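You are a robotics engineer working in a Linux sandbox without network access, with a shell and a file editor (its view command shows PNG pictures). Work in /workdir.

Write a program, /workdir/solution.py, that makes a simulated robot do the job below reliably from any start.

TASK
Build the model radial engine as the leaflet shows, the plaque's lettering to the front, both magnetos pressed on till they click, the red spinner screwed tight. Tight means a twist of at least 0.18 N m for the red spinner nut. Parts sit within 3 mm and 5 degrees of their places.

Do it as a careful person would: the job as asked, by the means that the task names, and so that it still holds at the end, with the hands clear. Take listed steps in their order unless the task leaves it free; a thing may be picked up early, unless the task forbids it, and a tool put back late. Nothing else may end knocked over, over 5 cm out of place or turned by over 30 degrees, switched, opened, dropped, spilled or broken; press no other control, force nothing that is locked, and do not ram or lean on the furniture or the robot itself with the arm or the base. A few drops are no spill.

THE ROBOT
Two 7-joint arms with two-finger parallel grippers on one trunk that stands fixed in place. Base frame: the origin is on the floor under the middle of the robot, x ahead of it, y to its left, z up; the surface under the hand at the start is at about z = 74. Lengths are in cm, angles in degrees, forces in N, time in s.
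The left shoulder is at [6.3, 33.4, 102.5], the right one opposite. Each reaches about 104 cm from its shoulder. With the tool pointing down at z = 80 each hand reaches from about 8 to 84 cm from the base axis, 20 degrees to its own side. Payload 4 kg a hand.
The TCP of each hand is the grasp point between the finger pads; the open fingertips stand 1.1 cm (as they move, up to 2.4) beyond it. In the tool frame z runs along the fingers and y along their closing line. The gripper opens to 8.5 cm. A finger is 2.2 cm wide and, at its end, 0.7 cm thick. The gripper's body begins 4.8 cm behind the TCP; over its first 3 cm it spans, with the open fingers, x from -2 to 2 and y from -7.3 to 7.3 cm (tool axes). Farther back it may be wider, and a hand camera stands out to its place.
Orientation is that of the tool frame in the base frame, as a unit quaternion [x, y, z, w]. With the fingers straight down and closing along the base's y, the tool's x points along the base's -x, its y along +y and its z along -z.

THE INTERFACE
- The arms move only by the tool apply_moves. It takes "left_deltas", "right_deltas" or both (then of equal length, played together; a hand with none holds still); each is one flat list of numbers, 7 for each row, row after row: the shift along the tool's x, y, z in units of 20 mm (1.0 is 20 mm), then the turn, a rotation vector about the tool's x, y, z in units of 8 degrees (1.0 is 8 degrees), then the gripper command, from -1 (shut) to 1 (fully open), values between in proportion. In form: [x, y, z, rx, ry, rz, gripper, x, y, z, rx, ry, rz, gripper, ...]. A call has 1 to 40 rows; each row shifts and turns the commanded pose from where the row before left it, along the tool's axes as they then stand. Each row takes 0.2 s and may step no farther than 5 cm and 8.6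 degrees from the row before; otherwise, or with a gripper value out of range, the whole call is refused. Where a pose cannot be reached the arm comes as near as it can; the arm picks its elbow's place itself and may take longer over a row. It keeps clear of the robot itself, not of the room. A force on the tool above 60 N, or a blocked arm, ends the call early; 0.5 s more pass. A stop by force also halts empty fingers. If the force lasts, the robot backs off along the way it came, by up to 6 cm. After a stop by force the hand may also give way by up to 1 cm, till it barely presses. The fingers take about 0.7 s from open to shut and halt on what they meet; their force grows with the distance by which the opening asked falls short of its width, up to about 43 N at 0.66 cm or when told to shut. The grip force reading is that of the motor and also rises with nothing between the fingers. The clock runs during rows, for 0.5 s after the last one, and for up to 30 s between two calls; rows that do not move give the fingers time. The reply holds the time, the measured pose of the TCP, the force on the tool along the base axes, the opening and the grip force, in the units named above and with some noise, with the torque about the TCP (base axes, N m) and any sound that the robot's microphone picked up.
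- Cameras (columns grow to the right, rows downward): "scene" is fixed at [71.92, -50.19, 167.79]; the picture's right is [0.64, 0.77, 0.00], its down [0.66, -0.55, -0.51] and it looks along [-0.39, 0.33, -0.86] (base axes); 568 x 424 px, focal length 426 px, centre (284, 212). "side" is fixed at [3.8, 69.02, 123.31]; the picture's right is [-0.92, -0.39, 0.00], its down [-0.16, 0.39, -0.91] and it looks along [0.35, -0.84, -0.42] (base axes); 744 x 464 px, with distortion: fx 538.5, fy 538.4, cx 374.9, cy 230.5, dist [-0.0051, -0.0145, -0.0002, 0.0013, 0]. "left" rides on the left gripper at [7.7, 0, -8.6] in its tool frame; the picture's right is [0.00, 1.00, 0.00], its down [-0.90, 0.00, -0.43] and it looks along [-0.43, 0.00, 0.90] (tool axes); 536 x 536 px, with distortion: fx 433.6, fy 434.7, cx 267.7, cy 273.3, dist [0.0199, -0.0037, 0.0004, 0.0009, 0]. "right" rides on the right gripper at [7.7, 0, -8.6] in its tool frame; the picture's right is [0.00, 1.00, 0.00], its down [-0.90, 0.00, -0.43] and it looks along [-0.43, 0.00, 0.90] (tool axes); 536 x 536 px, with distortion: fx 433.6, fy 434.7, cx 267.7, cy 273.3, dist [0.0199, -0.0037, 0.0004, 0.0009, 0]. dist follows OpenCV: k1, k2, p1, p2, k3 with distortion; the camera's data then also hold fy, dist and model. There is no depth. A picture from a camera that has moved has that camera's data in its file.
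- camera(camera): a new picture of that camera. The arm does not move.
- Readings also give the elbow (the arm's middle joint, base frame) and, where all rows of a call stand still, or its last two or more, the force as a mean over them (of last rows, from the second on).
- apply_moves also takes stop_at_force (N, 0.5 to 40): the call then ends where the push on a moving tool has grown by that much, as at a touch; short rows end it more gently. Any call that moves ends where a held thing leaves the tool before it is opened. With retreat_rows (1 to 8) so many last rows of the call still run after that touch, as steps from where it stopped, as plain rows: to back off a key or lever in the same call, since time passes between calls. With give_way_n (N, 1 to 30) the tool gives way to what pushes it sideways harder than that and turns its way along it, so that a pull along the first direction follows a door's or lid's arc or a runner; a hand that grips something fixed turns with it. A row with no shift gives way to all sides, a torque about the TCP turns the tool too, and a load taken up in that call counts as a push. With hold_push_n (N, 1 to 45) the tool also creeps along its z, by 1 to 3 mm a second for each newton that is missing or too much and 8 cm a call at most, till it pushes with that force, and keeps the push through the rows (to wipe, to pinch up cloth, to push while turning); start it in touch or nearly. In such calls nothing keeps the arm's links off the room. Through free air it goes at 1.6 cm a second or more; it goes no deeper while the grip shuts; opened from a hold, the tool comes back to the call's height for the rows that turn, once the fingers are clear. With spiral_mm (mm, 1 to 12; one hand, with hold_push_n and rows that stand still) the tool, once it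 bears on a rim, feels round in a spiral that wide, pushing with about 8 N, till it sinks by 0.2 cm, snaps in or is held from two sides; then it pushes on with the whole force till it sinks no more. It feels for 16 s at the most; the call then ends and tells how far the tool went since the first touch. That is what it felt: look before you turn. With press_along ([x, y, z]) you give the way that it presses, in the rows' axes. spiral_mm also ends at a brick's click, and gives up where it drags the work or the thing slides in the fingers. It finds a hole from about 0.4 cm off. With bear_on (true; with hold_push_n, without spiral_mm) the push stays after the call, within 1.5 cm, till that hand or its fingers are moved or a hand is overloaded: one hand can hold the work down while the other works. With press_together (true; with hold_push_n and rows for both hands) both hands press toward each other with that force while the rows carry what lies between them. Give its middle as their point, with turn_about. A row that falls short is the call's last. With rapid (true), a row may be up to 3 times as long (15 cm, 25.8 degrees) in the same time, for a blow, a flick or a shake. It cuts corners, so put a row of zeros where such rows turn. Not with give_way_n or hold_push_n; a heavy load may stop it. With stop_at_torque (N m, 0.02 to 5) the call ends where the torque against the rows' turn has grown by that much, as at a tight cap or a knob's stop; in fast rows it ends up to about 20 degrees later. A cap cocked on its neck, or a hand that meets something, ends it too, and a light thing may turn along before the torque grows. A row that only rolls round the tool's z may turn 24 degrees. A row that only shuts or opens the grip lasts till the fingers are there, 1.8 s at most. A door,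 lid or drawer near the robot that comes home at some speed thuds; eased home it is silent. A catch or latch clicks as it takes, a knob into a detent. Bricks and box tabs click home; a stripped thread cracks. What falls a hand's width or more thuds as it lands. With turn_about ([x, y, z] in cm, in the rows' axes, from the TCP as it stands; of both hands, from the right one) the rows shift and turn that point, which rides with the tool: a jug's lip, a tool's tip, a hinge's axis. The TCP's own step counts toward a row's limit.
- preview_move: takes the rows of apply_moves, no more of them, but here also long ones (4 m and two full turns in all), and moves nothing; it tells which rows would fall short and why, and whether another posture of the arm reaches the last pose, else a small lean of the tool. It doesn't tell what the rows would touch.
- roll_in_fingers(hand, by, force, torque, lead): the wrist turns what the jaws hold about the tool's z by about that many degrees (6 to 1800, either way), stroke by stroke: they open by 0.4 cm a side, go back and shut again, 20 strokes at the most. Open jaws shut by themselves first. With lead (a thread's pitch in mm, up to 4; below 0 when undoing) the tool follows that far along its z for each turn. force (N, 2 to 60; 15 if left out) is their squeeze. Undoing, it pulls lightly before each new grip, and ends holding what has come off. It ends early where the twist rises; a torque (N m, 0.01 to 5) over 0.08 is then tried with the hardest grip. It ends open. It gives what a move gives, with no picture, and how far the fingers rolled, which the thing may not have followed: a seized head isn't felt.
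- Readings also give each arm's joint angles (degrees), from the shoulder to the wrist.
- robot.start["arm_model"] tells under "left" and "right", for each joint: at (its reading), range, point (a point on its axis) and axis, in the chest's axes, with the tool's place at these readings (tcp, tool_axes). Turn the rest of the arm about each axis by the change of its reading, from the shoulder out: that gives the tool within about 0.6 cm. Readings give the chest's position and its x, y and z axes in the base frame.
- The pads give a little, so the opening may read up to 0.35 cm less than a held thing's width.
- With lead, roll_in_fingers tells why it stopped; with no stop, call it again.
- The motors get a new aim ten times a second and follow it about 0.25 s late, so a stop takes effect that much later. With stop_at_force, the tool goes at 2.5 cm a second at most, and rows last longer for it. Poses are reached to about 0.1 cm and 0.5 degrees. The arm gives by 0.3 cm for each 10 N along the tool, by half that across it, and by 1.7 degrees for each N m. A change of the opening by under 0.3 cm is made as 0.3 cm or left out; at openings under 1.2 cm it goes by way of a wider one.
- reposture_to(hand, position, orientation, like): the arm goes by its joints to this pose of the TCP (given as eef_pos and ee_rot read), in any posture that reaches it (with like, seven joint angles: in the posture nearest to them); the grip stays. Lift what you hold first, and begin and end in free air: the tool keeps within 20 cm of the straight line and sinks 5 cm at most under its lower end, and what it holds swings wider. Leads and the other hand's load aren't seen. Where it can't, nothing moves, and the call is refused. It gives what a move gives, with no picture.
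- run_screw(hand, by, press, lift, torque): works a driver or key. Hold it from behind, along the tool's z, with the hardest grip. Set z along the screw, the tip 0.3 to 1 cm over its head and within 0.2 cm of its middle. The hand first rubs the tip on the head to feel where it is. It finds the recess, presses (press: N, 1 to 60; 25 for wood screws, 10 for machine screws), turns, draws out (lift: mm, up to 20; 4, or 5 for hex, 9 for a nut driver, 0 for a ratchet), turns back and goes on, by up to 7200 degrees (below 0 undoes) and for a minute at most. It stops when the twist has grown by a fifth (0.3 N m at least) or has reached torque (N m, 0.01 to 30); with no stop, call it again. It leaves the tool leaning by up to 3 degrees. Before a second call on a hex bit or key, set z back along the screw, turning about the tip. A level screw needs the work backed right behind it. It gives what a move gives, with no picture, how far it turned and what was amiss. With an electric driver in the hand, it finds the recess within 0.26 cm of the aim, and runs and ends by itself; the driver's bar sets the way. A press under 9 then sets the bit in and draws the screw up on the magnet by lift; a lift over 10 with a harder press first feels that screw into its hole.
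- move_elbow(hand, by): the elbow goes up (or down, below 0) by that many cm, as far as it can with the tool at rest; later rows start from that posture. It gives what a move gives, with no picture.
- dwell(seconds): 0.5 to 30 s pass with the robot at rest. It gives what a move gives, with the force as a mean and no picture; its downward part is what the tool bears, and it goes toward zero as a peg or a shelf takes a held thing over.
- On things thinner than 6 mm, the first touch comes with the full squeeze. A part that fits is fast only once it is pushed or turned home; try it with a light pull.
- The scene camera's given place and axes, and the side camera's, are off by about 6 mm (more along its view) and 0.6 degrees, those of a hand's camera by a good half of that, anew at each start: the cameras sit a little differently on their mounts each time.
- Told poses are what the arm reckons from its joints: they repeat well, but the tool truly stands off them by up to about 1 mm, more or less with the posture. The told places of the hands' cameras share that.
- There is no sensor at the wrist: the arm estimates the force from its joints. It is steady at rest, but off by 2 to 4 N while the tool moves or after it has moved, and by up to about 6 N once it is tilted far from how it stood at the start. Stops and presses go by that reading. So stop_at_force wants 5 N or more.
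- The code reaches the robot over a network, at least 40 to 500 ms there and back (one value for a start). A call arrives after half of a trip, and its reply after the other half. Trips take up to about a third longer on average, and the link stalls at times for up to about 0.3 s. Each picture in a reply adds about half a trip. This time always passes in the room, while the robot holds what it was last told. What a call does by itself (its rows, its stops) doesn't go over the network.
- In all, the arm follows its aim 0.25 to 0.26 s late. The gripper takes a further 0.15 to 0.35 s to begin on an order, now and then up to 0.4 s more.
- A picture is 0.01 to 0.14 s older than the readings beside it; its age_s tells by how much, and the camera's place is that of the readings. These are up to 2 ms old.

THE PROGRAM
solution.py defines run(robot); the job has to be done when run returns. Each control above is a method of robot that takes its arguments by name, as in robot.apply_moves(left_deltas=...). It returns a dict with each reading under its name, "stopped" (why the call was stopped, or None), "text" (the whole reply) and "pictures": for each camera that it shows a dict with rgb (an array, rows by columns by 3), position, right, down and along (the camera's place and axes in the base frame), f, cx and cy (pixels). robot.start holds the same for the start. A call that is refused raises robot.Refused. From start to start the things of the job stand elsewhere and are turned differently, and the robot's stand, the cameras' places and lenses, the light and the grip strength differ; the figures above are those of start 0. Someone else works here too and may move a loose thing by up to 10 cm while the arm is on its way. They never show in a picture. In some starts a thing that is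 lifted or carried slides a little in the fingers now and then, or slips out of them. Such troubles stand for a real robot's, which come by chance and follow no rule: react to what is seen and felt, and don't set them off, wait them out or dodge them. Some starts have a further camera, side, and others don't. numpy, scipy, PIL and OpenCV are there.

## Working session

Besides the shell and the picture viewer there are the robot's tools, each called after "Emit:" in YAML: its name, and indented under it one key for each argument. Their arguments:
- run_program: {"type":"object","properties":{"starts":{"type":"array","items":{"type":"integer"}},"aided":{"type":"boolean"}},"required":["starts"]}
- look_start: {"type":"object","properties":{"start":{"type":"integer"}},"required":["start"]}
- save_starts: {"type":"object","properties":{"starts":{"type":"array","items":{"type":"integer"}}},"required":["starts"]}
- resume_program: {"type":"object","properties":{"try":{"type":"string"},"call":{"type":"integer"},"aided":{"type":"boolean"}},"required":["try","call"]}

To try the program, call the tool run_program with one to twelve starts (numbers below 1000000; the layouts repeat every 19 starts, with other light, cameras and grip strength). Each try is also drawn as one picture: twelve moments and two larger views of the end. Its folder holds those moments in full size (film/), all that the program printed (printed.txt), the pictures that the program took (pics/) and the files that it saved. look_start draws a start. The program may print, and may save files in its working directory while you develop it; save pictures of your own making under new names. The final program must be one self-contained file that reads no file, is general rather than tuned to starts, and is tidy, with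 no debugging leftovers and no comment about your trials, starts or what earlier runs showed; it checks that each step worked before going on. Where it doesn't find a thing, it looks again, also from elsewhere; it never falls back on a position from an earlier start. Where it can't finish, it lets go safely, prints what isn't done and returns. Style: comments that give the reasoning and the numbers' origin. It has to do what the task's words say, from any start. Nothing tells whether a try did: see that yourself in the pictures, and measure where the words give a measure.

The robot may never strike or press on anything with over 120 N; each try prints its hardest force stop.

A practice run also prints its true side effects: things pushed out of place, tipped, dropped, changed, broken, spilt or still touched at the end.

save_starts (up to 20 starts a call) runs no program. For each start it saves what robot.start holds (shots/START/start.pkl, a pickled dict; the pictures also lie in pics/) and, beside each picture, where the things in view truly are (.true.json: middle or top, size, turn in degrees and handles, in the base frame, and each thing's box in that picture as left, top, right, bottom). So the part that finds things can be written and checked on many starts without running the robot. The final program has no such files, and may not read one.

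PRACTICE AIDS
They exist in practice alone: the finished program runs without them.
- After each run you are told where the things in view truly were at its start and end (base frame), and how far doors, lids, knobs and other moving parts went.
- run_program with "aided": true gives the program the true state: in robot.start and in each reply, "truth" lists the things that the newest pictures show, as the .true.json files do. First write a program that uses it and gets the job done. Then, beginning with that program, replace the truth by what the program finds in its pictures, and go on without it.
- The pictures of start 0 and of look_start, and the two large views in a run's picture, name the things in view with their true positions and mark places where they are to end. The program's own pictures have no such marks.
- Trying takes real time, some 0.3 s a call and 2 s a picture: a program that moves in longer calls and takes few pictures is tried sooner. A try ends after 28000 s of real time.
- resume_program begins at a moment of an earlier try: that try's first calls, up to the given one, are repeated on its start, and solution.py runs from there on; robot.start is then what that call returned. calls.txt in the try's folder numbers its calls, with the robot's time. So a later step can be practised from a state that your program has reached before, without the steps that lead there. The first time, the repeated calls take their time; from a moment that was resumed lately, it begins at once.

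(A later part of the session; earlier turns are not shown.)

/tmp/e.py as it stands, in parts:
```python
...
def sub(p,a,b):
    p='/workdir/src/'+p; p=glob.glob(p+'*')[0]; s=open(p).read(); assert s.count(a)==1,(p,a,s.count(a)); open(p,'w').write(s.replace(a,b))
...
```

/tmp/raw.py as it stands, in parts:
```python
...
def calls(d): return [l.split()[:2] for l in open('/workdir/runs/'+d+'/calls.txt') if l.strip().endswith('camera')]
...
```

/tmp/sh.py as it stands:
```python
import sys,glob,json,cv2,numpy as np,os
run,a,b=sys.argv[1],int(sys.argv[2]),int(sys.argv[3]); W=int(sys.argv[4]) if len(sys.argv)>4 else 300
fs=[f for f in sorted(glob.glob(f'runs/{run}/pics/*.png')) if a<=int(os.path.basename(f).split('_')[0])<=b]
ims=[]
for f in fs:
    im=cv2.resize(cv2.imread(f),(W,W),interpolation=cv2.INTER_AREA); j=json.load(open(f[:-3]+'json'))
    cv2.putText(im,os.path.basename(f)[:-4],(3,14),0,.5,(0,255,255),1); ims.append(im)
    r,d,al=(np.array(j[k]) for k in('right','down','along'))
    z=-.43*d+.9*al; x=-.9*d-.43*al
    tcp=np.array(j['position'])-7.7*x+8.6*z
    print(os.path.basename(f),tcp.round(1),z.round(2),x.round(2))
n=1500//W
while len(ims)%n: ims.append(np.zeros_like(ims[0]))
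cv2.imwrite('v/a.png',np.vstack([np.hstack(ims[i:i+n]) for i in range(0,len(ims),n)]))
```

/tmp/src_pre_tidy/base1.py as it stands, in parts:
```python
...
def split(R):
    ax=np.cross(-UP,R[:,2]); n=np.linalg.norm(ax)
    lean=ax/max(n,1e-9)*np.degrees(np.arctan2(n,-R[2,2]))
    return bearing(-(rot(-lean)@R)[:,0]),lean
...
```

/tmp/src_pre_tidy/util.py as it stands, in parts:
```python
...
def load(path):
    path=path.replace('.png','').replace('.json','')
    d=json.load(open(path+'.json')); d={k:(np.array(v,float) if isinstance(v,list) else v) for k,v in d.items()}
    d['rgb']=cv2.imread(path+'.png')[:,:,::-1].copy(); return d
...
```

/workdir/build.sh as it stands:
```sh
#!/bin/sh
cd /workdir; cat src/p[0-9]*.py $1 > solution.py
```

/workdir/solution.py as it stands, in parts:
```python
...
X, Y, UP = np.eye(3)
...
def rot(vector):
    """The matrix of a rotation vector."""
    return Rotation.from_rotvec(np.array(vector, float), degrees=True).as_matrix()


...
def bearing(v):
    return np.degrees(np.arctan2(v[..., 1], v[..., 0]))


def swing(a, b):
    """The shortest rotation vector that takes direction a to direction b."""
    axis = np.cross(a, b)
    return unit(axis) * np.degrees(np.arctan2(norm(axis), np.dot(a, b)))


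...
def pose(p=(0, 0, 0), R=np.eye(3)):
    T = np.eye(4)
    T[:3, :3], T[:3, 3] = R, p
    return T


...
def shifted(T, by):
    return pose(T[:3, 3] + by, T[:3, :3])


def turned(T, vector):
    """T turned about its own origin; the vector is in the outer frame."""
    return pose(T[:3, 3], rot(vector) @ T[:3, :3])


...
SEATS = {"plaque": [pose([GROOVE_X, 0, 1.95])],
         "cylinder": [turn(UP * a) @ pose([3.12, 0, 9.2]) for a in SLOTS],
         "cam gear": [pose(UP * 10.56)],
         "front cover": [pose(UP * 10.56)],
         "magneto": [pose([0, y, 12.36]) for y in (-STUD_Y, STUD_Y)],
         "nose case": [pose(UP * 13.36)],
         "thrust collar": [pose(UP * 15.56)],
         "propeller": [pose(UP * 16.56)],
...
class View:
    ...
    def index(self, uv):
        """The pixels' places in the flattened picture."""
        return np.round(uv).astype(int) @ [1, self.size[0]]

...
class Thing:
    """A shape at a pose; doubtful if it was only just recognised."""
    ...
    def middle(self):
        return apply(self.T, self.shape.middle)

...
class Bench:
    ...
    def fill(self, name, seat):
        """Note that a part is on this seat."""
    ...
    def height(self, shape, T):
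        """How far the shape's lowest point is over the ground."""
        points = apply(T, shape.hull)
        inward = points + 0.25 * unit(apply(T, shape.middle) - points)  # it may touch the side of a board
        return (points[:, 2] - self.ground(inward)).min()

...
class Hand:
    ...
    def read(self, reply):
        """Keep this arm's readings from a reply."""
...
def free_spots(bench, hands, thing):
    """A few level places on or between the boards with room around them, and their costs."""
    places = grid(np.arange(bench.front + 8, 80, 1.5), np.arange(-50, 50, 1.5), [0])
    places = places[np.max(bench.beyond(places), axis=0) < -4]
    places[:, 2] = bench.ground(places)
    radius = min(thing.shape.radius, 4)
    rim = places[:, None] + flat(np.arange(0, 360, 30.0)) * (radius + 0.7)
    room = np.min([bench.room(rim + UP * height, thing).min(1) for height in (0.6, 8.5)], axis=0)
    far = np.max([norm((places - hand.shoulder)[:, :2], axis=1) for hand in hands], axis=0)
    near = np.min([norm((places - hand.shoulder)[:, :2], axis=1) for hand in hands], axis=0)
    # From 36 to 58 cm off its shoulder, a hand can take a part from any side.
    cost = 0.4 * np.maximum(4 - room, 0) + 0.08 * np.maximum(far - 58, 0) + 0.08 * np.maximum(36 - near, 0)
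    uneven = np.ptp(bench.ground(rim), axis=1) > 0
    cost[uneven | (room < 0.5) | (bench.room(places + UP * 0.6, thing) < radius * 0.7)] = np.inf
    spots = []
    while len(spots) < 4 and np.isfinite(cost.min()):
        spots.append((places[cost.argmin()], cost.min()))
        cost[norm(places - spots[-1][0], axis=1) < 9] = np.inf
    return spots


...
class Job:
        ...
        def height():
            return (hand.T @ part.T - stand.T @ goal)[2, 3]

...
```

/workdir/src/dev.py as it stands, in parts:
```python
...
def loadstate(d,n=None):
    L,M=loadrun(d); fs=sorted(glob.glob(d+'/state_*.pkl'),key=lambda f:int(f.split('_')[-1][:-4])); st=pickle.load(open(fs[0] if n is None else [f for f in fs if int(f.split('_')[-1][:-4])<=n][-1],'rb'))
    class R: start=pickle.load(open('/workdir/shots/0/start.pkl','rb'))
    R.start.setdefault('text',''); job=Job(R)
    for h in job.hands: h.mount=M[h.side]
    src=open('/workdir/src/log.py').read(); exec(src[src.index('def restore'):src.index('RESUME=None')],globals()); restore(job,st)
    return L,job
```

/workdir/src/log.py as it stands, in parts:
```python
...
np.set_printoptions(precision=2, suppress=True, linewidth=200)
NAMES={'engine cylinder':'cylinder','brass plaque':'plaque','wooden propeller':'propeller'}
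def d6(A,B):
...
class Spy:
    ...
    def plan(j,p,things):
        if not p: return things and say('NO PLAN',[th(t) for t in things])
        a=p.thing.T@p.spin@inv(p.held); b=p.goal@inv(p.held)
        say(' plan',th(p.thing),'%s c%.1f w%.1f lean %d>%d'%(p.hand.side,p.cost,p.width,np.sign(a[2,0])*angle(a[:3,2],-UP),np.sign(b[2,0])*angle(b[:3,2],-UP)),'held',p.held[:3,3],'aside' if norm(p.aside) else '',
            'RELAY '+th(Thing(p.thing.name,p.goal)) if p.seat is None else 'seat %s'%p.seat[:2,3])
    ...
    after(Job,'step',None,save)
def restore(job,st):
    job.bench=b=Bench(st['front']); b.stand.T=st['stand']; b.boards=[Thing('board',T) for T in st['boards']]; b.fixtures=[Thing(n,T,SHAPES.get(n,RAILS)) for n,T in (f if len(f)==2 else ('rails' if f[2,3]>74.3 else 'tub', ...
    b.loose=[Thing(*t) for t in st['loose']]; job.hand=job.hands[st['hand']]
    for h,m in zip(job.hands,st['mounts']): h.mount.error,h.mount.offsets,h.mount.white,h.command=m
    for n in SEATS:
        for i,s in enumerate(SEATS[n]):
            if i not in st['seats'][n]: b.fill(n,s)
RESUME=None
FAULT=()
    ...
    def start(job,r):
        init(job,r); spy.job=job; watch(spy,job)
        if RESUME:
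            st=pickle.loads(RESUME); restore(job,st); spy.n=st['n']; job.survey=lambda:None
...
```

```bash
cd /workdir && cp solution.py /tmp/final_030.py && python3 - <<'E'
exec(open('/tmp/e.py').read())
sub('p60',"""    uneven = np.ptp(""","""    cost += 0.2 * np.maximum(bench.front + 18 - places[:, 0], 0)  # a part that falls may tumble a good 10 cm
    uneven = np.ptp(""")
E
./build.sh; cat > /tmp/b1.py <<'E'
import sys,glob,pickle,time,os,re
exec(open(sys.argv[1]).read())
src=open('/workdir/src/log.py').read(); exec(src[src.index('def restore'):src.index('RESUME=None')])
class R: start=pickle.load(open('/workdir/shots/0/start.pkl','rb'))
R.start.setdefault('text','')
runs={}
for d in sorted(glob.glob('/workdir/runs/02*_start*')):
    if glob.glob(d+'/state*.pkl'): runs[int(d.split('start')[-1])%19]=d
def rest(b,t,roll):
    m=t.middle; T=pose(m,rot(UP*bearing(t.T[:3,0]))@rot(X*roll))@pose(-t.shape.middle); t.T=shifted(T,-UP*b.height(t.shape,T))
for L,d in sorted(runs.items()):
    f=min(glob.glob(d+'/state*.pkl'),key=lambda f:int(re.findall(r'\d+',f)[-1])); o=[]
    for name,roll in (('cylinder',180),('cylinder',90),('thrust collar',90),('spinner',90)):
        job=Job(R); restore(job,pickle.load(open(f,'rb'))); b=job.bench
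        ts=[t for t in b.loose if t.name==name]
        if not ts: continue
        t=ts[(L+roll//90)%len(ts)]; rest(b,t,roll)
        if name!='cylinder':
            for n in list(SEATS)[:list(SEATS).index(name)]:
                b.loose=[x for x in b.loose if x.name!=n]
                for s in list(b.seats[n]): b.fill(n,s)
        s=name[:3]+':'
        for k in range(5):
            p=job.plan([t])
            if not p: s+='FAIL'; break
            if p.seat is not None: s+='ok'; break
            q=Thing(p.thing.name,p.goal); s+='%s%d/%d,'%('' if p.thing is t else 'o',q.middle[0]-b.front,q.tilt); p.thing.T=p.goal
            if q.tilt<45: T=turned(p.goal,swing(p.goal[:3,2],UP)); p.thing.T=shifted(T,-UP*b.height(q.shape,T))
        o.append(s)
    print(L,' '.join(o),flush=True)
E
export OMP_NUM_THREADS=1; (timeout 500 python3 /tmp/b1.py /tmp/final_030.py > /tmp/old.txt 2>&1 &) ; timeout 500 python3 /tmp/b1.py solution.py > /tmp/new.txt 2>&1; sleep 5; paste /tmp/old.txt /tmp/new.txt | column -t -s$'\t'
```

```text
bash: column: command not found
```

```bash
paste -d'|' /tmp/old.txt /tmp/new.txt
```

```text
0 cyl:32/89,32/0,ok cyl:32/0,ok thr:30/13,ok spi:32/0,ok|0 cyl:32/89,32/0,ok cyl:32/0,ok thr:30/13,ok spi:32/0,ok
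1 cyl:8/89,8/0,ok cyl:8/0,ok thr:ok spi:11/0,ok|1 cyl:20/89,20/0,ok cyl:20/0,ok thr:ok spi:27/0,ok
2 cyl:30/89,30/0,ok cyl:30/0,ok thr:21/13,ok spi:24/0,ok|2 cyl:30/89,30/0,ok cyl:30/0,ok thr:24/13,ok spi:27/0,ok
3 cyl:8/89,8/0,ok cyl:8/0,ok thr:8/13,ok spi:8/0,ok|3 cyl:20/89,8/0,ok cyl:8/0,ok thr:18/13,ok spi:18/0,ok
4 cyl:12/89,12/0,ok cyl:9/0,ok thr:ok spi:9/0,ok|4 cyl:30/89,30/0,ok cyl:30/0,ok thr:ok spi:29/0,ok
5 cyl:30/89,30/0,ok cyl:30/0,ok thr:14/28,ok spi:9/0,ok|5 cyl:30/89,30/0,ok cyl:30/0,ok thr:18/28,ok spi:18/0,ok
6 cyl:9/89,9/13,ok cyl:8/13,ok thr:15/28,ok spi:8/0,ok|6 cyl:17/89,17/0,ok cyl:30/13,ok thr:18/28,ok spi:18/0,ok
7 cyl:30/89,30/0,ok cyl:30/0,ok thr:ok spi:17/0,ok|7 cyl:30/89,30/0,ok cyl:30/0,ok thr:ok spi:18/0,ok
8 cyl:18/89,30/0,ok cyl:15/0,ok thr:30/28,ok spi:30/0,ok|8 cyl:18/89,30/0,ok cyl:17/0,ok thr:30/28,ok spi:30/0,ok
9 cyl:8/89,8/0,ok cyl:8/28,ok thr:ok spi:8/0,ok|9 cyl:18/89,18/0,ok cyl:18/28,ok thr:ok spi:18/0,ok
10 cyl:8/89,8/13,ok cyl:8/0,ok thr:ok spi:17/0,ok|10 cyl:18/89,18/0,ok cyl:18/0,ok thr:ok spi:18/0,ok
11 cyl:33/89,33/0,ok cyl:33/0,ok thr:ok spi:11/0,ok|11 cyl:33/89,33/0,ok cyl:33/0,ok thr:ok spi:18/0,ok
12 cyl:29/89,29/0,ok cyl:29/28,ok thr:ok spi:17/0,ok|12 cyl:29/89,29/0,ok cyl:29/28,ok thr:ok spi:18/0,ok
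13 cyl:18/89,18/0,ok cyl:18/0,ok thr:17/13,ok spi:18/0,ok|13 cyl:18/89,18/0,ok cyl:18/0,ok thr:18/13,ok spi:18/0,ok
14 cyl:8/89,9/13,ok cyl:8/0,ok thr:ok spi:8/0,ok|14 cyl:8/89,17/13,ok cyl:8/0,ok thr:ok spi:18/0,ok
15 cyl:8/89,8/0,ok cyl:8/28,ok thr:ok spi:12/0,ok|15 cyl:12/89,12/13,ok cyl:12/28,ok thr:ok spi:18/0,ok
16 cyl:14/89,14/0,ok cyl:27/0,ok thr:ok spi:8/0,ok|16 cyl:14/89,14/0,ok cyl:27/0,ok thr:ok spi:21/0,ok
17 cyl:8/89,8/13,ok cyl:8/28,ok thr:8/89,ok spi:11/0,ok|17 cyl:18/89,18/0,ok cyl:30/28,ok thr:18/89,18/13,ok spi:18/0,ok
18 cyl:17/89,17/0,ok cyl:18/13,ok thr:ok spi:8/0,ok|18 cyl:18/89,18/0,ok cyl:18/13,ok thr:ok spi:18/0,ok
```

```bash
cd /workdir && ./build.sh && grep -n '.\{121,\}' solution.py; md5sum solution.py; grep -n "def free_spots" -A20 solution.py
```

```text
ed750e22287cc5685082ac4d1c02e30f  solution.py
1403:def free_spots(bench, hands, thing):
1404-    """A few level places on or between the boards with room around them, and their costs."""
1405-    places = grid(np.arange(bench.front + 8, 80, 1.5), np.arange(-50, 50, 1.5), [0])
1406-    places = places[np.max(bench.beyond(places), axis=0) < -4]
1407-    places[:, 2] = bench.ground(places)
1408-    radius = min(thing.shape.radius, 4)
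1409-    rim = places[:, None] + flat(np.arange(0, 360, 30.0)) * (radius + 0.7)
1410-    room = np.min([bench.room(rim + UP * height, thing).min(1) for height in (0.6, 8.5)], axis=0)
1411-    far = np.max([norm((places - hand.shoulder)[:, :2], axis=1) for hand in hands], axis=0)
1412-    near = np.min([norm((places - hand.shoulder)[:, :2], axis=1) for hand in hands], axis=0)
1413-    # From 36 to 58 cm off its shoulder, a hand can take a part from any side.
1414-    cost = 0.4 * np.maximum(4 - room, 0) + 0.08 * np.maximum(far - 58, 0) + 0.08 * np.maximum(36 - near, 0)
1415-    cost += 0.2 * np.maximum(bench.front + 18 - places[:, 0], 0)  # a part that falls may tumble a good 10 cm
1416-    uneven = np.ptp(bench.ground(rim), axis=1) > 0
1417-    cost[uneven | (room < 0.5) | (bench.room(places + UP * 0.6, thing) < radius * 0.7)] = np.inf
1418-    spots = []
1419-    while len(spots) < 4 and np.isfinite(cost.min()):
1420-        spots.append((places[cost.argmin()], cost.min()))
1421-        cost[norm(places - spots[-1][0], axis=1) < 9] = np.inf
1422-    return spots
1423-
```

Emit:
run_program:
  starts: [3812,3813,3816,3817,3818,5703,5714]

```text
start 3812: the program ran to its end; ended at 1886 s after 666 calls; force stops 0; side effects: none; picture: runs/031_start3812/film.png
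truly, at the start (base frame, cm): engine stand middle [43.4, -7.4, 83.9], turned -7.0 degrees; engine cylinder middle [40.5, 30.5, 76.3], turned 170.0 degrees; engine cylinder middle [36.8, 22.9, 76.2], turned -62.0 degrees; engine cylinder middle [40.0, 8.9, 76.3], turned 107.0 degrees; engine cylinder middle [42.5, 24.3, 76.3], turned -2.0 degrees; engine cylinder middle [56.3, 30.6, 76.3], turned 167.0 degrees; engine cylinder middle [48.1, 11.0, 76.3], turned 118.0 degrees; engine cylinder middle [56.2, 21.9, 76.3], turned -148.0 degrees; brass plaque middle [57.6, 14.5, 76.2], turned -90.0 degrees; cam gear middle [51.2, -33.3, 75.6], turned 45.0 degrees; front cover middle [53.7, -24.4, 76.3], turned -89.0 degrees; nose case middle [53.9, -40.7, 76.0], turned -89.0 degrees; thrust collar middle [35.8, -26.6, 75.4], turned 36.0 degrees; wooden propeller middle [67.4, -41.2, 75.2], turned -45.0 degrees; hub plate middle [34.9, -21.0, 75.2], turned -108.0 degrees; magneto middle [46.0, -23.5, 76.0], turned -89.0 degrees
truly, at the end (base frame, cm): engine stand middle [43.4, -7.4, 83.9], turned -7.0 degrees; engine cylinder middle [39.5, -0.8, 83.3], turned 134.0 degrees; engine cylinder middle [40.5, -10.2, 83.3], turned -123.0 degrees; engine cylinder middle [45.7, -10.8, 83.3], turned -71.0 degrees; engine cylinder middle [48.9, -1.9, 83.3], turned 32.0 degrees; engine cylinder middle [37.7, -5.7, 83.3], turned -174.0 degrees; engine cylinder middle [49.4, -7.1, 83.3], turned -20.0 degrees; engine cylinder middle [44.5, 0.9, 83.3], turned 83.0 degrees; brass plaque middle [42.5, -15.0, 77.3], turned -7.0 degrees; cam gear middle [43.7, -5.0, 85.3], turned -63.0 degrees; front cover middle [43.7, -5.1, 86.0], turned 173.0 degrees; nose case middle [43.7,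 -5.0, 88.5], turned -74.0 degrees; thrust collar middle [43.7, -5.0, 90.1], turned 60.0 degrees; wooden propeller middle [43.7, -5.1, 91.3], turned -7.0 degrees; hub plate middle [43.7, -5.1, 92.4], turned -180.0 degrees; magneto middle [41.2, -4.7, 87.6], turned 67.0 degrees
cylinder: it is no longer where it was
The engine is built.

start 3813: the program ran to its end; ended at 1947 s after 697 calls; force stops 0; side effects: none; picture: runs/031_start3813/film.png
truly, at the start (base frame, cm): engine stand middle [46.8, -11.6, 83.9], turned 86.0 degrees; engine cylinder middle [30.3, 24.8, 76.2], turned -24.0 degrees; engine cylinder middle [36.3, 17.5, 76.3], turned -87.0 degrees; engine cylinder middle [40.8, -2.2, 75.3], turned -15.0 degrees; engine cylinder middle [44.0, 15.9, 76.3], turned -51.0 degrees; engine cylinder middle [54.2, 1.4, 76.3], turned 173.0 degrees; engine cylinder middle [30.6, 7.9, 76.3], turned -120.0 degrees; engine cylinder middle [31.6, 18.0, 76.3], turned 90.0 degrees; brass plaque middle [52.6, 9.5, 76.2], turned -90.0 degrees; cam gear middle [48.1, -37.0, 75.6], turned 39.0 degrees; front cover middle [48.3, -29.5, 76.3], turned -90.0 degrees; nose case middle [50.7, -46.8, 76.0], turned 161.0 degrees; thrust collar middle [39.6, -49.7, 75.4], turned -102.0 degrees; wooden propeller middle [58.6, -43.1, 75.6], turned -75.0 degrees; hub plate middle [40.0, -23.3, 75.0], turned -113.0 degrees; magneto middle [40.6, -28.5, 76.0], turned -90.0 degrees
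truly, at the end (base frame, cm): engine stand middle [54.4, -14.4, 83.9], turned 88.0 degrees; engine cylinder middle [53.5, -8.5, 83.3], turned 75.0 degrees; engine cylinder middle [57.5, -11.9, 83.3], turned 24.0 degrees; engine cylinder middle [57.3, -17.1, 83.3], turned -27.0 degrees; engine cylinder middle [45.9, -14.2, 83.3], turned 178.0 degrees; engine cylinder middle [48.0, -18.9, 83.3], turned -130.0 degrees; engine cylinder middle [53.1, -20.3, 83.3], turned -79.0 degrees; engine cylinder middle [48.3, -9.5, 83.3], turned 127.0 degrees; brass plaque middle [62.0, -14.6, 77.3], turned 88.0 degrees; cam gear middle [52.0, -14.4, 85.3], turned 40.0 degrees; front cover middle [52.0, -14.4, 86.0], turned 88.0 degrees; nose case middle [52.0, -14.4, 88.5], turned -115.0 degrees; thrust collar middle [52.0, -14.4, 90.1], turned -45.0 degrees; wooden propeller middle [52.0, -14.4, 91.3], turned 88.0 degrees; hub plate middle [52.0, -14.4, 92.4], turned 103.0 degrees; magneto middle [52.0, -11.8, 87.6], turned -13.0 degrees
hub plate: it has swung in the fingers
The engine is built.

start 3816: the program ran to its end; ended at 2111 s after 785 calls; force stops 0; side effects: none; picture: runs/031_start3816/film.png
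truly, at the start (base frame, cm): engine stand middle [42.2, -10.9, 83.9], turned -81.0 degrees; engine cylinder middle [29.7, 24.6, 76.3], turned -38.0 degrees; engine cylinder middle [28.5, 14.5, 76.3], turned -123.0 degrees; engine cylinder middle [20.3, 4.3, 75.3], turned -96.0 degrees; engine cylinder middle [40.0, 22.1, 76.3], turned -171.0 degrees; engine cylinder middle [41.8, 12.1, 76.3], turned 83.0 degrees; engine cylinder middle [39.4, 3.9, 76.3], turned -79.0 degrees; engine cylinder middle [41.6, 31.7, 75.3], turned -15.0 degrees; brass plaque middle [47.1, 9.7, 76.2], turned -91.0 degrees; cam gear middle [44.9, -37.5, 75.6], turned -80.0 degrees; front cover middle [44.2, -29.2, 76.3], turned -9.0 degrees; nose case middle [46.4, -43.1, 76.0], turned 16.0 degrees; thrust collar middle [37.4, -39.8, 75.4], turned 159.0 degrees; wooden propeller middle [61.4, -42.5, 74.7], turned 96.0 degrees; hub plate middle [29.1, -27.0, 75.3], turned -85.0 degrees; magneto middle [36.3, -29.7, 76.0], turned 54.0 degrees
truly, at the end (base frame, cm): engine stand middle [42.2, -10.9, 83.9], turned -81.0 degrees; engine cylinder middle [47.5, -5.2, 83.3], turned 60.0 degrees; engine cylinder middle [39.6, -13.9, 83.3], turned -145.0 degrees; engine cylinder middle [44.1, -16.5, 83.3], turned -94.0 degrees; engine cylinder middle [50.5, -9.5, 83.3], turned 9.0 degrees; engine cylinder middle [38.7, -8.7, 83.3], turned 163.0 degrees; engine cylinder middle [42.3, -4.9, 83.3], turned 112.0 degrees; engine cylinder middle [49.0, -14.6, 83.3], turned -42.0 degrees; brass plaque middle [34.6, -12.1, 77.3], turned -81.0 degrees; cam gear middle [44.6, -10.5, 85.3], turned -26.0 degrees; front cover middle [44.5, -10.5, 86.0], turned -82.0 degrees; nose case middle [44.6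, -10.5, 88.5], turned 120.0 degrees; thrust collar middle [44.5, -10.5, 90.1], turned -161.0 degrees; wooden propeller middle [44.6, -10.5, 91.3], turned -81.0 degrees; hub plate middle [44.5, -10.5, 92.4], turned 5.0 degrees; magneto middle [44.1, -8.0, 87.6], turned 145.0 degrees
cylinder: it slipped out of the fingers
The engine is built.

start 3817: the program ran to its end; ended at 2045 s after 731 calls; force stops 0; side effects: none; picture: runs/031_start3817/film.png
truly, at the start (base frame, cm): engine stand middle [50.3, -0.3, 83.9], turned -167.0 degrees; engine cylinder middle [36.5, 33.6, 76.3], turned 20.0 degrees; engine cylinder middle [39.1, 26.5, 76.3], turned -144.0 degrees; engine cylinder middle [39.1, 16.6, 76.3], turned -1.0 degrees; engine cylinder middle [47.8, 33.3, 76.3], turned 143.0 degrees; engine cylinder middle [36.7, 9.0, 75.3], turned -173.0 degrees; engine cylinder middle [46.7, 19.2, 76.3], turned -115.0 degrees; engine cylinder middle [55.8, 29.4, 76.3], turned -34.0 degrees; brass plaque middle [56.7, 20.3, 76.2], turned -91.0 degrees; cam gear middle [53.0, -28.1, 75.6], turned -84.0 degrees; front cover middle [52.2, -19.1, 76.3], turned -84.0 degrees; nose case middle [53.7, -35.3, 76.0], turned -84.0 degrees; thrust collar middle [46.5, -13.4, 75.0], turned -77.0 degrees; wooden propeller middle [60.8, -25.8, 75.6], turned -84.0 degrees; hub plate middle [34.6, -28.4, 75.3], turned 74.0 degrees; magneto middle [45.2, -19.2, 76.0], turned -64.0 degrees
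truly, at the end (base frame, cm): engine stand middle [50.3, -0.3, 83.9], turned -167.0 degrees; engine cylinder middle [56.3, -0.1, 83.3], turned 26.0 degrees; engine cylinder middle [47.0, -7.4, 83.3], turned -128.0 degrees; engine cylinder middle [44.8, -2.7, 83.3], turned -180.0 degrees; engine cylinder middle [56.3, -5.3, 83.3], turned -26.0 degrees; engine cylinder middle [52.2, 3.2, 83.3], turned 77.0 degrees; engine cylinder middle [52.1, -8.6, 83.3], turned -77.0 degrees; engine cylinder middle [47.0, 2.0, 83.3], turned 129.0 degrees; brass plaque middle [48.5, 7.1, 77.3], turned -167.0 degrees; cam gear middle [50.8, -2.7, 85.3], turned -4.0 degrees; front cover middle [50.8, -2.7, 86.0], turned 13.0 degrees; nose case middle [50.8, -2.7, 88.5], turned -53.0 degrees; thrust collar middle [50.8, -2.7, 90.1], turned 152.0 degrees; wooden propeller middle [50.9, -2.7, 91.3], turned -167.0 degrees; hub plate middle [50.8, -2.7, 92.4], turned 59.0 degrees; magneto middle [48.3, -3.3, 87.6], turned -74.0 degrees
cylinder: it is no longer where it was
The engine is built.

start 3818: the program ran to its end; ended at 1726 s after 649 calls; force stops 0; side effects: none; picture: runs/031_start3818/film.png
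truly, at the start (base frame, cm): engine stand middle [46.3, -11.9, 83.9], turned -89.0 degrees; engine cylinder middle [34.7, 11.1, 76.3], turned 121.0 degrees; engine cylinder middle [45.1, 7.0, 76.3], turned 175.0 degrees; engine cylinder middle [34.6, 4.3, 76.3], turned -1.0 degrees; engine cylinder middle [44.9, 22.5, 76.3], turned -86.0 degrees; engine cylinder middle [38.5, 21.8, 76.3], turned -85.0 degrees; engine cylinder middle [47.3, 0.0, 76.2], turned 96.0 degrees; engine cylinder middle [52.1, 17.3, 76.3], turned -118.0 degrees; brass plaque middle [52.2, 8.1, 76.2], turned -91.0 degrees; cam gear middle [48.3, -38.5, 75.6], turned -90.0 degrees; front cover middle [48.3, -29.5, 76.3], turned -90.0 degrees; nose case middle [48.3, -45.8, 76.0], turned -90.0 degrees; thrust collar middle [37.0, -30.4, 75.4], turned 90.0 degrees; wooden propeller middle [56.3, -37.0, 75.6], turned -90.0 degrees; hub plate middle [36.9, -24.3, 75.3], turned 129.0 degrees; magneto middle [41.7, -27.1, 76.0], turned -125.0 degrees
truly, at the end (base frame, cm): engine stand middle [46.3, -11.9, 83.9], turned -89.0 degrees; engine cylinder middle [54.7, -11.7, 83.3], turned 1.0 degrees; engine cylinder middle [43.3, -14.6, 83.3], turned -153.0 degrees; engine cylinder middle [47.5, -17.8, 83.3], turned -102.0 degrees; engine cylinder middle [52.3, -7.0, 83.3], turned 53.0 degrees; engine cylinder middle [43.2, -9.3, 83.3], turned 156.0 degrees; engine cylinder middle [52.6, -16.5, 83.3], turned -50.0 degrees; engine cylinder middle [47.2, -6.0, 83.3], turned 104.0 degrees; brass plaque middle [38.6, -12.1, 77.3], turned -89.0 degrees; cam gear middle [48.7, -11.8, 85.3], turned -68.0 degrees; front cover middle [48.6, -11.9, 86.0], turned -89.0 degrees; nose case middle [48.7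, -11.8, 88.5], turned 0.0 degrees; thrust collar middle [48.7, -11.8, 90.1], turned 120.0 degrees; wooden propeller middle [48.7, -11.8, 91.3], turned 90.0 degrees; hub plate middle [48.7, -11.8, 92.4], turned 68.0 degrees; magneto middle [48.6, -9.3, 87.6], turned -51.0 degrees
The engine is built.

start 5703: the program ran to its end; ended at 1955 s after 836 calls; force stops 0; side effects: engine cylinder on the floor; picture: runs/031_start5703/film.png
truly, at the start (base frame, cm): engine stand middle [58.2, -4.0, 83.9], turned -101.0 degrees; engine cylinder middle [42.3, 10.5, 76.1], turned 124.0 degrees; engine cylinder middle [52.7, 11.6, 76.3], turned 21.0 degrees; engine cylinder middle [42.1, 21.7, 76.3], turned 67.0 degrees; engine cylinder middle [45.3, 27.9, 76.3], turned 177.0 degrees; engine cylinder middle [50.1, 20.0, 76.3], turned 82.0 degrees; engine cylinder middle [57.6, 22.3, 76.3], turned 71.0 degrees; engine cylinder middle [55.5, 30.6, 76.3], turned 114.0 degrees; brass plaque middle [60.7, 17.3, 76.2], turned -96.0 degrees; cam gear middle [59.0, -28.4, 75.6], turned -89.0 degrees; front cover middle [58.9, -19.4, 76.3], turned -89.0 degrees; nose case middle [59.1, -35.7, 76.0], turned -89.0 degrees; thrust collar middle [48.1, -29.6, 75.4], turned 65.0 degrees; wooden propeller middle [67.0, -26.9, 75.6], turned -89.0 degrees; hub plate middle [39.7, -19.0, 75.0], turned -37.0 degrees; magneto middle [51.2, -18.5, 76.0], turned -89.0 degrees
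truly, at the end (base frame, cm): engine stand middle [58.2, -4.0, 83.9], turned -101.0 degrees; engine cylinder middle [63.3, -9.9, 83.3], turned -63.0 degrees; engine cylinder middle [55.7, -0.8, 83.3], turned 143.0 degrees; engine cylinder middle [60.4, 1.5, 83.3], turned 92.0 degrees; engine cylinder middle [46.6, 9.5, 1.4], turned 78.0 degrees; engine cylinder middle [58.1, -10.0, 83.3], turned -114.0 degrees; engine cylinder middle [65.2, -0.6, 83.3], turned 40.0 degrees; engine cylinder middle [54.7, -6.0, 83.3], turned -165.0 degrees; brass plaque middle [50.7, -2.6, 77.3], turned -101.0 degrees; cam gear middle [59.0, -28.4, 75.6], turned -89.0 degrees; front cover middle [58.9, -19.4, 76.3], turned -89.0 degrees; nose case middle [59.1, -35.7, 76.0], turned -89.0 degrees; thrust collar middle [48.1, -29.6, 75.4], turned 65.0 degrees; wooden propeller middle [67.0, -26.9, 75.6], turned -89.0 degrees; hub plate middle [39.7, -19.0, 75.0], turned -37.0 degrees; magneto middle [51.2, -18.5, 76.0], turned -89.0 degrees
cylinder: it binds in its slot
cylinder: it is no longer where it was
cylinder: it slipped out of the fingers
cylinder: it slipped out of the fingers
cylinder: it is not to be seen
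cylinder: it is no longer where it was
cylinder: it is no longer where it was
cylinder: it is no longer where it was
cylinder: it is no longer where it was
cylinder: it is no longer where it was
cylinder: it is not to be seen
Stopped: the cylinder could not be fitted. Not fitted: 1 cylinder, 1 cam gear, 1 front cover, 2 magneto, 1 nose case, 1 thrust collar, 1 propeller, 1 hub plate, 1 spinner.

start 5714: the program ran to its end; ended at 1717 s after 670 calls; force stops 0; side effects: none; picture: runs/031_start5714/film.png
truly, at the start (base frame, cm): engine stand middle [63.3, 0.8, 83.9], turned 93.0 degrees; engine cylinder middle [44.9, 23.5, 76.3], turned -108.0 degrees; engine cylinder middle [52.3, 13.3, 75.3], turned 2.0 degrees; engine cylinder middle [59.8, 24.5, 76.3], turned -22.0 degrees; engine cylinder middle [46.4, 32.3, 76.3], turned -97.0 degrees; engine cylinder middle [56.0, 36.8, 76.3], turned 80.0 degrees; engine cylinder middle [65.0, 31.9, 76.3], turned 14.0 degrees; engine cylinder middle [63.2, 17.7, 76.3], turned -137.0 degrees; brass plaque middle [66.0, 24.9, 76.2], turned -90.0 degrees; cam gear middle [65.6, -22.2, 75.6], turned -33.0 degrees; front cover middle [63.5, -13.2, 76.3], turned -18.0 degrees; nose case middle [63.3, -30.8, 76.0], turned -90.0 degrees; thrust collar middle [45.7, -30.6, 75.4], turned 115.0 degrees; wooden propeller middle [71.3, -22.0, 75.6], turned -90.0 degrees; hub plate middle [44.2, -10.9, 75.0], turned -100.0 degrees; magneto middle [55.6, -13.5, 76.0], turned -90.0 degrees
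truly, at the end (base frame, cm): engine stand middle [63.3, 0.8, 83.9], turned 93.0 degrees; engine cylinder middle [56.9, 5.1, 83.3], turned 132.0 degrees; engine cylinder middle [54.9, 0.3, 83.3], turned -177.0 degrees; engine cylinder middle [66.2, 3.6, 83.3], turned 29.0 degrees; engine cylinder middle [66.5, -1.6, 83.3], turned -22.0 degrees; engine cylinder middle [57.4, -4.3, 83.3], turned -125.0 degrees; engine cylinder middle [62.6, -5.2, 83.3], turned -74.0 degrees; engine cylinder middle [61.9, 6.6, 83.3], turned 81.0 degrees; brass plaque middle [70.9, 1.2, 77.3], turned 94.0 degrees; cam gear middle [60.9, 0.6, 85.3], turned 156.0 degrees; front cover middle [60.9, 0.7, 86.0], turned -87.0 degrees; nose case middle [61.0, 0.6, 88.5], turned -12.0 degrees; wooden propeller middle [60.9, 0.7, 91.3], turned -87.0 degrees; hub plate middle [60.9, 0.7, 92.4], turned 170.0 degrees; magneto middle [60.8, 3.2, 87.6], turned -36.0 degrees; magneto middle [61.1, -1.9, 87.6], turned -166.0 degrees
The engine is built.
```

```bash
cd /workdir; python3 /tmp/sh.py 031_start5703 150 480 166
```

```text
153_left.png [41.5 21.7 84.8] [ 0. -0. -1.] [-0.95 -0.31 -0.  ]
155_left.png [42.2 21.3 84.9] [ 0.01 -0.   -1.  ] [ 0.31 -0.95  0.  ]
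160_left.png [41.7 21.2 80.8] [-0.09 -0.19 -0.98] [-0.38 -0.9   0.21]
166_left.png [ 60.5  -0.2 100.3] [-0.  0. -1.] [ 0.03 -1.   -0.  ]
169_left.png [60.4  0.9 88.5] [ 0.01 -0.2  -0.98] [ 0.03 -0.98  0.2 ]
173_left.png [60.3  0.9 86.5] [ 0.02 -0.2  -0.98] [ 0.03 -0.98  0.2 ]
178_left.png [60.3  1.  87.7] [ 0.01 -0.2  -0.98] [ 0.03 -0.98  0.2 ]
183_left.png [52.9 11.1 84.6] [-0. -0. -1.] [ 0.51 -0.86  0.  ]
185_left.png [52.2 11.3 84.7] [ 0.  0. -1.] [-0.86 -0.51 -0.  ]
191_left.png [52.1 11.4 80.7] [-0.19 -0.07 -0.98] [-0.91 -0.34  0.21]
197_left.png [ 57.1  -1.8 100.3] [-0. -0. -1.] [ 0.8 -0.6 -0. ]
201_left.png [56.  -1.2 88.5] [ 0.16 -0.12 -0.98] [ 0.78 -0.59  0.2 ]
205_left.png [56.2 -1.4 88.5] [ 0.17 -0.13 -0.97] [ 0.78 -0.59  0.21]
209_left.png [56.2 -1.4 88.4] [ 0.16 -0.12 -0.98] [ 0.78 -0.59  0.2 ]
212_left.png [56.1 -1.2 86.5] [ 0.16 -0.13 -0.98] [ 0.78 -0.59  0.21]
222_left.png [54.3 13.8 80.7] [-0.1  -0.18 -0.98] [-0.49 -0.85  0.21]
228_left.png [ 64.9  -4.9 100.3] [ 0.08 -0.06 -0.99] [-0.99  0.07 -0.09]
232_left.png [54.3 14.2 84.7] [-0.01 -0.01 -1.  ] [-0.97 -0.25  0.01]
234_left.png [54.9 13.9 84.8] [-0.  0. -1.] [ 0.25 -0.97 -0.  ]
238_left.png [54.2 13.5 80.8] [-0.11 -0.18 -0.97] [-0.48 -0.85  0.21]
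244_left.png [ 65.   -4.9 100.4] [ 0.09 -0.06 -0.99] [-0.99  0.07 -0.09]
247_left.png [47.  12.3 97.8] [ 0. -0. -1.] [-0.97 -0.24 -0.  ]
249_left.png [56.4  6.6 97.8] [-0.    0.01 -1.  ] [ 0.24 -0.97 -0.01]
251_left.png [62.2 16.  97.8] [ 0.   -0.01 -1.  ] [0.97 0.24 0.  ]
253_left.png [52.7 21.7 97.8] [ 0.  0. -1.] [-0.24  0.97  0.  ]
258_left.png [57.3 15.4 84.6] [-0. -0. -1.] [-0.31  0.95 -0.  ]
260_left.png [58.  15.1 84.6] [ 0.  0. -1.] [0.95 0.31 0.  ]
269_left.png [57.  14.4 80.7] [-0.13 -0.17 -0.97] [-0.59 -0.77  0.21]
275_left.png [ 56.9  -1.8 100.3] [ 0. -0. -1.] [ 0.8 -0.6  0. ]
279_left.png [56.2 -1.2 88.3] [ 0.17 -0.12 -0.97] [ 0.78 -0.58  0.21]
282_left.png [56.1 -1.2 86.6] [ 0.17 -0.13 -0.97] [ 0.78 -0.58  0.21]
287_left.png [56.2 -0.9 87.8] [ 0.17 -0.12 -0.98] [ 0.78 -0.58  0.2 ]
293_left.png [58.1 22.5 84.6] [ 0.  0. -1.] [0.94 0.33 0.  ]
295_left.png [57.7 21.8 84.8] [ 0.01  0.   -1.  ] [ 0.32 -0.94  0.  ]
300_left.png [57.4 21.8 80.7] [-0.07 -0.19 -0.98] [-0.32 -0.92  0.2 ]
305_left.png [ 63.9  -1.5 100.4] [ 0.04 -0.03 -1.  ] [-0.76 -0.65 -0.01]
309_left.png [64.6 -1.  88.4] [-0.16 -0.13 -0.98] [-0.74 -0.63  0.2 ]
312_left.png [64.7 -1.  86.4] [-0.16 -0.13 -0.98] [-0.74 -0.63  0.21]
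317_left.png [64.6 -1.  87.7] [-0.16 -0.13 -0.98] [-0.75 -0.63  0.21]
320_left.png [55.  30.3 84.7] [-0. -0. -1.] [-0.84 -0.53  0.  ]
323_left.png [55.8 30.3 84.8] [ 0. -0. -1.] [ 0.53 -0.84  0.  ]
327_left.png [55.6 30.  80.8] [ 0.08 -0.19 -0.98] [ 0.4  -0.89  0.21]
333_left.png [ 56.   -5.7 100.4] [ 0.  0. -1.] [0.97 0.25 0.  ]
338_left.png [55.1 -5.9 88.6] [ 0.2   0.05 -0.98] [0.95 0.24 0.21]
341_left.png [55.2 -5.9 86.5] [ 0.2   0.06 -0.98] [0.95 0.24 0.21]
346_left.png [55.2 -5.9 87.7] [ 0.2   0.05 -0.97] [0.94 0.24 0.21]
350_left.png [45.1 28.5 84.9] [-0.  0. -1.] [-0.15  0.99  0.  ]
352_left.png [45.6 28.1 84.8] [ 0. -0. -1.] [0.99 0.14 0.  ]
357_left.png [45.9 27.9 80.8] [ 0.21 -0.01 -0.98] [ 0.97 -0.05  0.21]
369_left.png [ 65.   -4.8 100.3] [ 0.09 -0.06 -0.99] [-0.99  0.07 -0.09]
372_left.png [50.1  0.5 97.9] [-0.  0. -1.] [-1.   -0.06  0.  ]
375_left.png [58.3 -6.9 97.8] [-0.  0. -1.] [ 0.06 -1.   -0.  ]
377_left.png [65.6  1.2 97.8] [ 0. -0. -1.] [1.   0.05 0.  ]
379_left.png [57.4  8.6 97.9] [ 0.  0. -1.] [-0.06  1.    0.  ]
383_left.png [49.8 20.4 84.8] [-0. -0. -1.] [-0.6  0.8  0. ]
385_left.png [50.5 20.3 84.7] [-0.    0.01 -1.  ] [0.79 0.61 0.  ]
394_left.png [50.3 21.3 80.7] [-0.03 -0.21 -0.98] [-0.13 -0.97  0.21]
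401_left.png [ 58.5  -8.6 100.4] [ 0.05 -0.03 -1.  ] [ 0.41  0.91 -0.01]
405_left.png [ 57.4 -11.4  88.5] [ 0.08  0.19 -0.98] [0.4  0.89 0.21]
408_left.png [ 57.4 -11.4  86.5] [ 0.08  0.2  -0.97] [0.39 0.89 0.21]
414_left.png [ 57.3 -11.5  87.7] [ 0.08  0.19 -0.98] [0.39 0.89 0.2 ]
422_right.png [41.9 10.5 84.7] [-0.  0. -1.] [-0.96 -0.26  0.  ]
424_right.png [42.2 11.1 84.7] [-0.  0. -1.] [-0.26  0.96  0.  ]
432_right.png [42.7  9.8 80.5] [ 0.08  0.1  -0.99] [ 0.54 -0.84 -0.04]
440_right.png [ 62.7  -8.4 100.4] [-0.  0. -1.] [-0.46  0.89  0.  ]
443_right.png [63.2 -9.3 88.4] [-0.09  0.18 -0.98] [-0.44  0.87  0.2 ]
446_right.png [63.2 -9.4 86.5] [-0.09  0.18 -0.98] [-0.45  0.87  0.21]
452_right.png [63.2 -9.4 87.8] [-0.1   0.18 -0.98] [-0.45  0.87  0.21]
457_left.png [54.5 17.3 84.7] [-0.  0. -1.] [-0.95 -0.3   0.  ]
459_left.png [55.1 16.9 84.7] [-0.  0. -1.] [ 0.3  -0.95 -0.  ]
461_left.png [55.4 17.5 84.6] [ 0. -0. -1.] [0.95 0.29 0.  ]
463_left.png [54.8 17.8 84.7] [ 0.  0. -1.] [-0.3   0.95  0.  ]
468_left.png [54.6 18.5 79.9] [ 0.2  -0.63 -0.75] [-0.18  0.73 -0.66]
```

View /workdir/v/a.png

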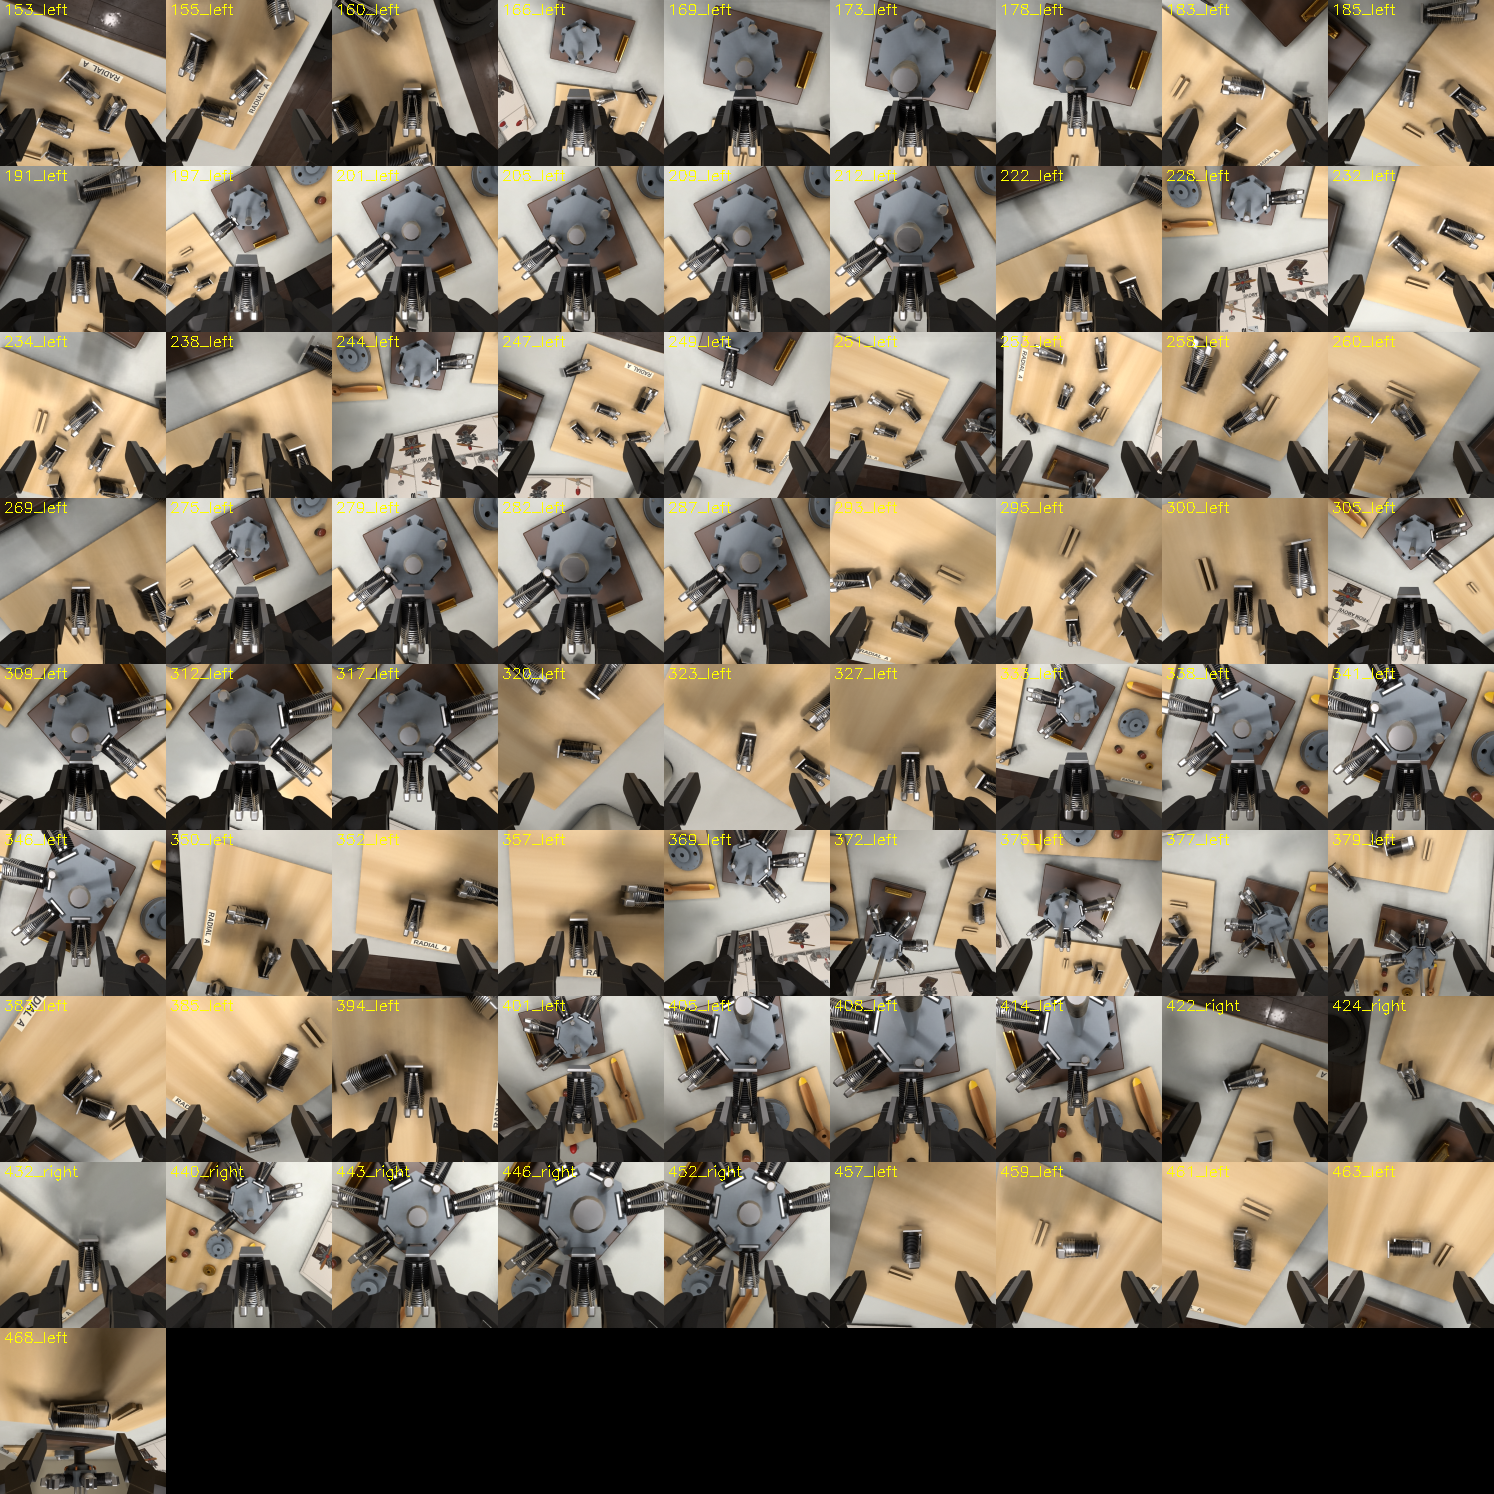

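```bash
cd /workdir && python3 /tmp/sh.py 031_start5703 463 515 370; python3 - <<'E'
import glob,os
for run,p in (('031_start5703',468),('030_start3803',402)):
    fs=sorted(int(os.path.basename(f).split('_')[0]) for f in glob.glob(f'/workdir/runs/{run}/pics/*.png')); fs=[f for f in fs if f>0]
    k=fs.index(p); L=[l.split() for l in open(f'/workdir/runs/{run}/calls.txt')]; c=[i for i,l in enumerate(L) if l[3]=='camera']
    print(run,[' '.join(l) for l in L[c[k]-3:c[k+1]+1]])
E
```

```text
463_left.png [54.8 17.8 84.7] [ 0.  0. -1.] [-0.3   0.95  0.  ]
468_left.png [54.6 18.5 79.9] [ 0.2  -0.63 -0.75] [-0.18  0.73 -0.66]
484_left.png [ 64.9  -4.9 100.4] [ 0.09 -0.06 -0.99] [-0.99  0.07 -0.09]
487_left.png [45.3 14.1 97.8] [ 0. -0. -1.] [-0.96 -0.27 -0.  ]
489_left.png [54.9  8.7 97.9] [-0. -0. -1.] [ 0.26 -0.96  0.  ]
491_left.png [60.4 18.2 97.8] [ 0. -0. -1.] [0.96 0.27 0.  ]
493_left.png [50.8 23.8 97.9] [ 0.  0. -1.] [-0.26  0.96  0.  ]
498_left.png [ 65.   -4.8 100.3] [ 0.09 -0.05 -0.99] [-0.99  0.08 -0.09]
503_right.png [52.9 -3.5 97.9] [-0. -0. -1.] [-0.99  0.13  0.  ]
505_right.png [61.5  3.4 97.9] [ 0.  0. -1.] [0.12 0.99 0.  ]
508_right.png [68.4 -5.4 97.9] [ 0.05  0.03 -1.  ] [ 0.99 -0.14  0.04]
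511_right.png [ 59.6 -12.1  98. ] [ 0. -0. -1.] [-0.12 -0.99  0.  ]
031_start5703 ['414 1008.7 s reposture_to', '415 1017.3 s apply_moves', '416 1018.5 s apply_moves', '417 1018.6 s camera', '418 1021.2 s apply_moves', '419 1023.0 s apply_moves', '420 1025.0 s move_elbow', '421 1026.5 s apply_moves', '422 1029.7 s apply_moves', '423 1030.6 s move_elbow', '424 1033.8 s apply_moves', '425 1035.3 s move_elbow', '426 1036.6 s apply_moves', '427 1038.2 s apply_moves', '428 1039.2 s apply_moves', '429 1040.4 s move_elbow', '430 1043.2 s apply_moves', '431 1046.0 s apply_moves', '432 1046.1 s camera']
030_start3803 ['344 972.0 s apply_moves', '345 980.9 s apply_moves', '346 982.3 s apply_moves', '347 982.8 s camera', '348 985.8 s apply_moves', '349 987.9 s apply_moves', '350 989.9 s apply_moves', '351 992.8 s apply_moves', '352 995.7 s apply_moves', '353 998.8 s apply_moves', '354 1000.8 s apply_moves', '355 1003.1 s apply_moves', '356 1004.4 s apply_moves', '357 1007.9 s apply_moves', '358 1011.1 s apply_moves', '359 1014.5 s apply_moves', '360 1014.9 s camera']
```

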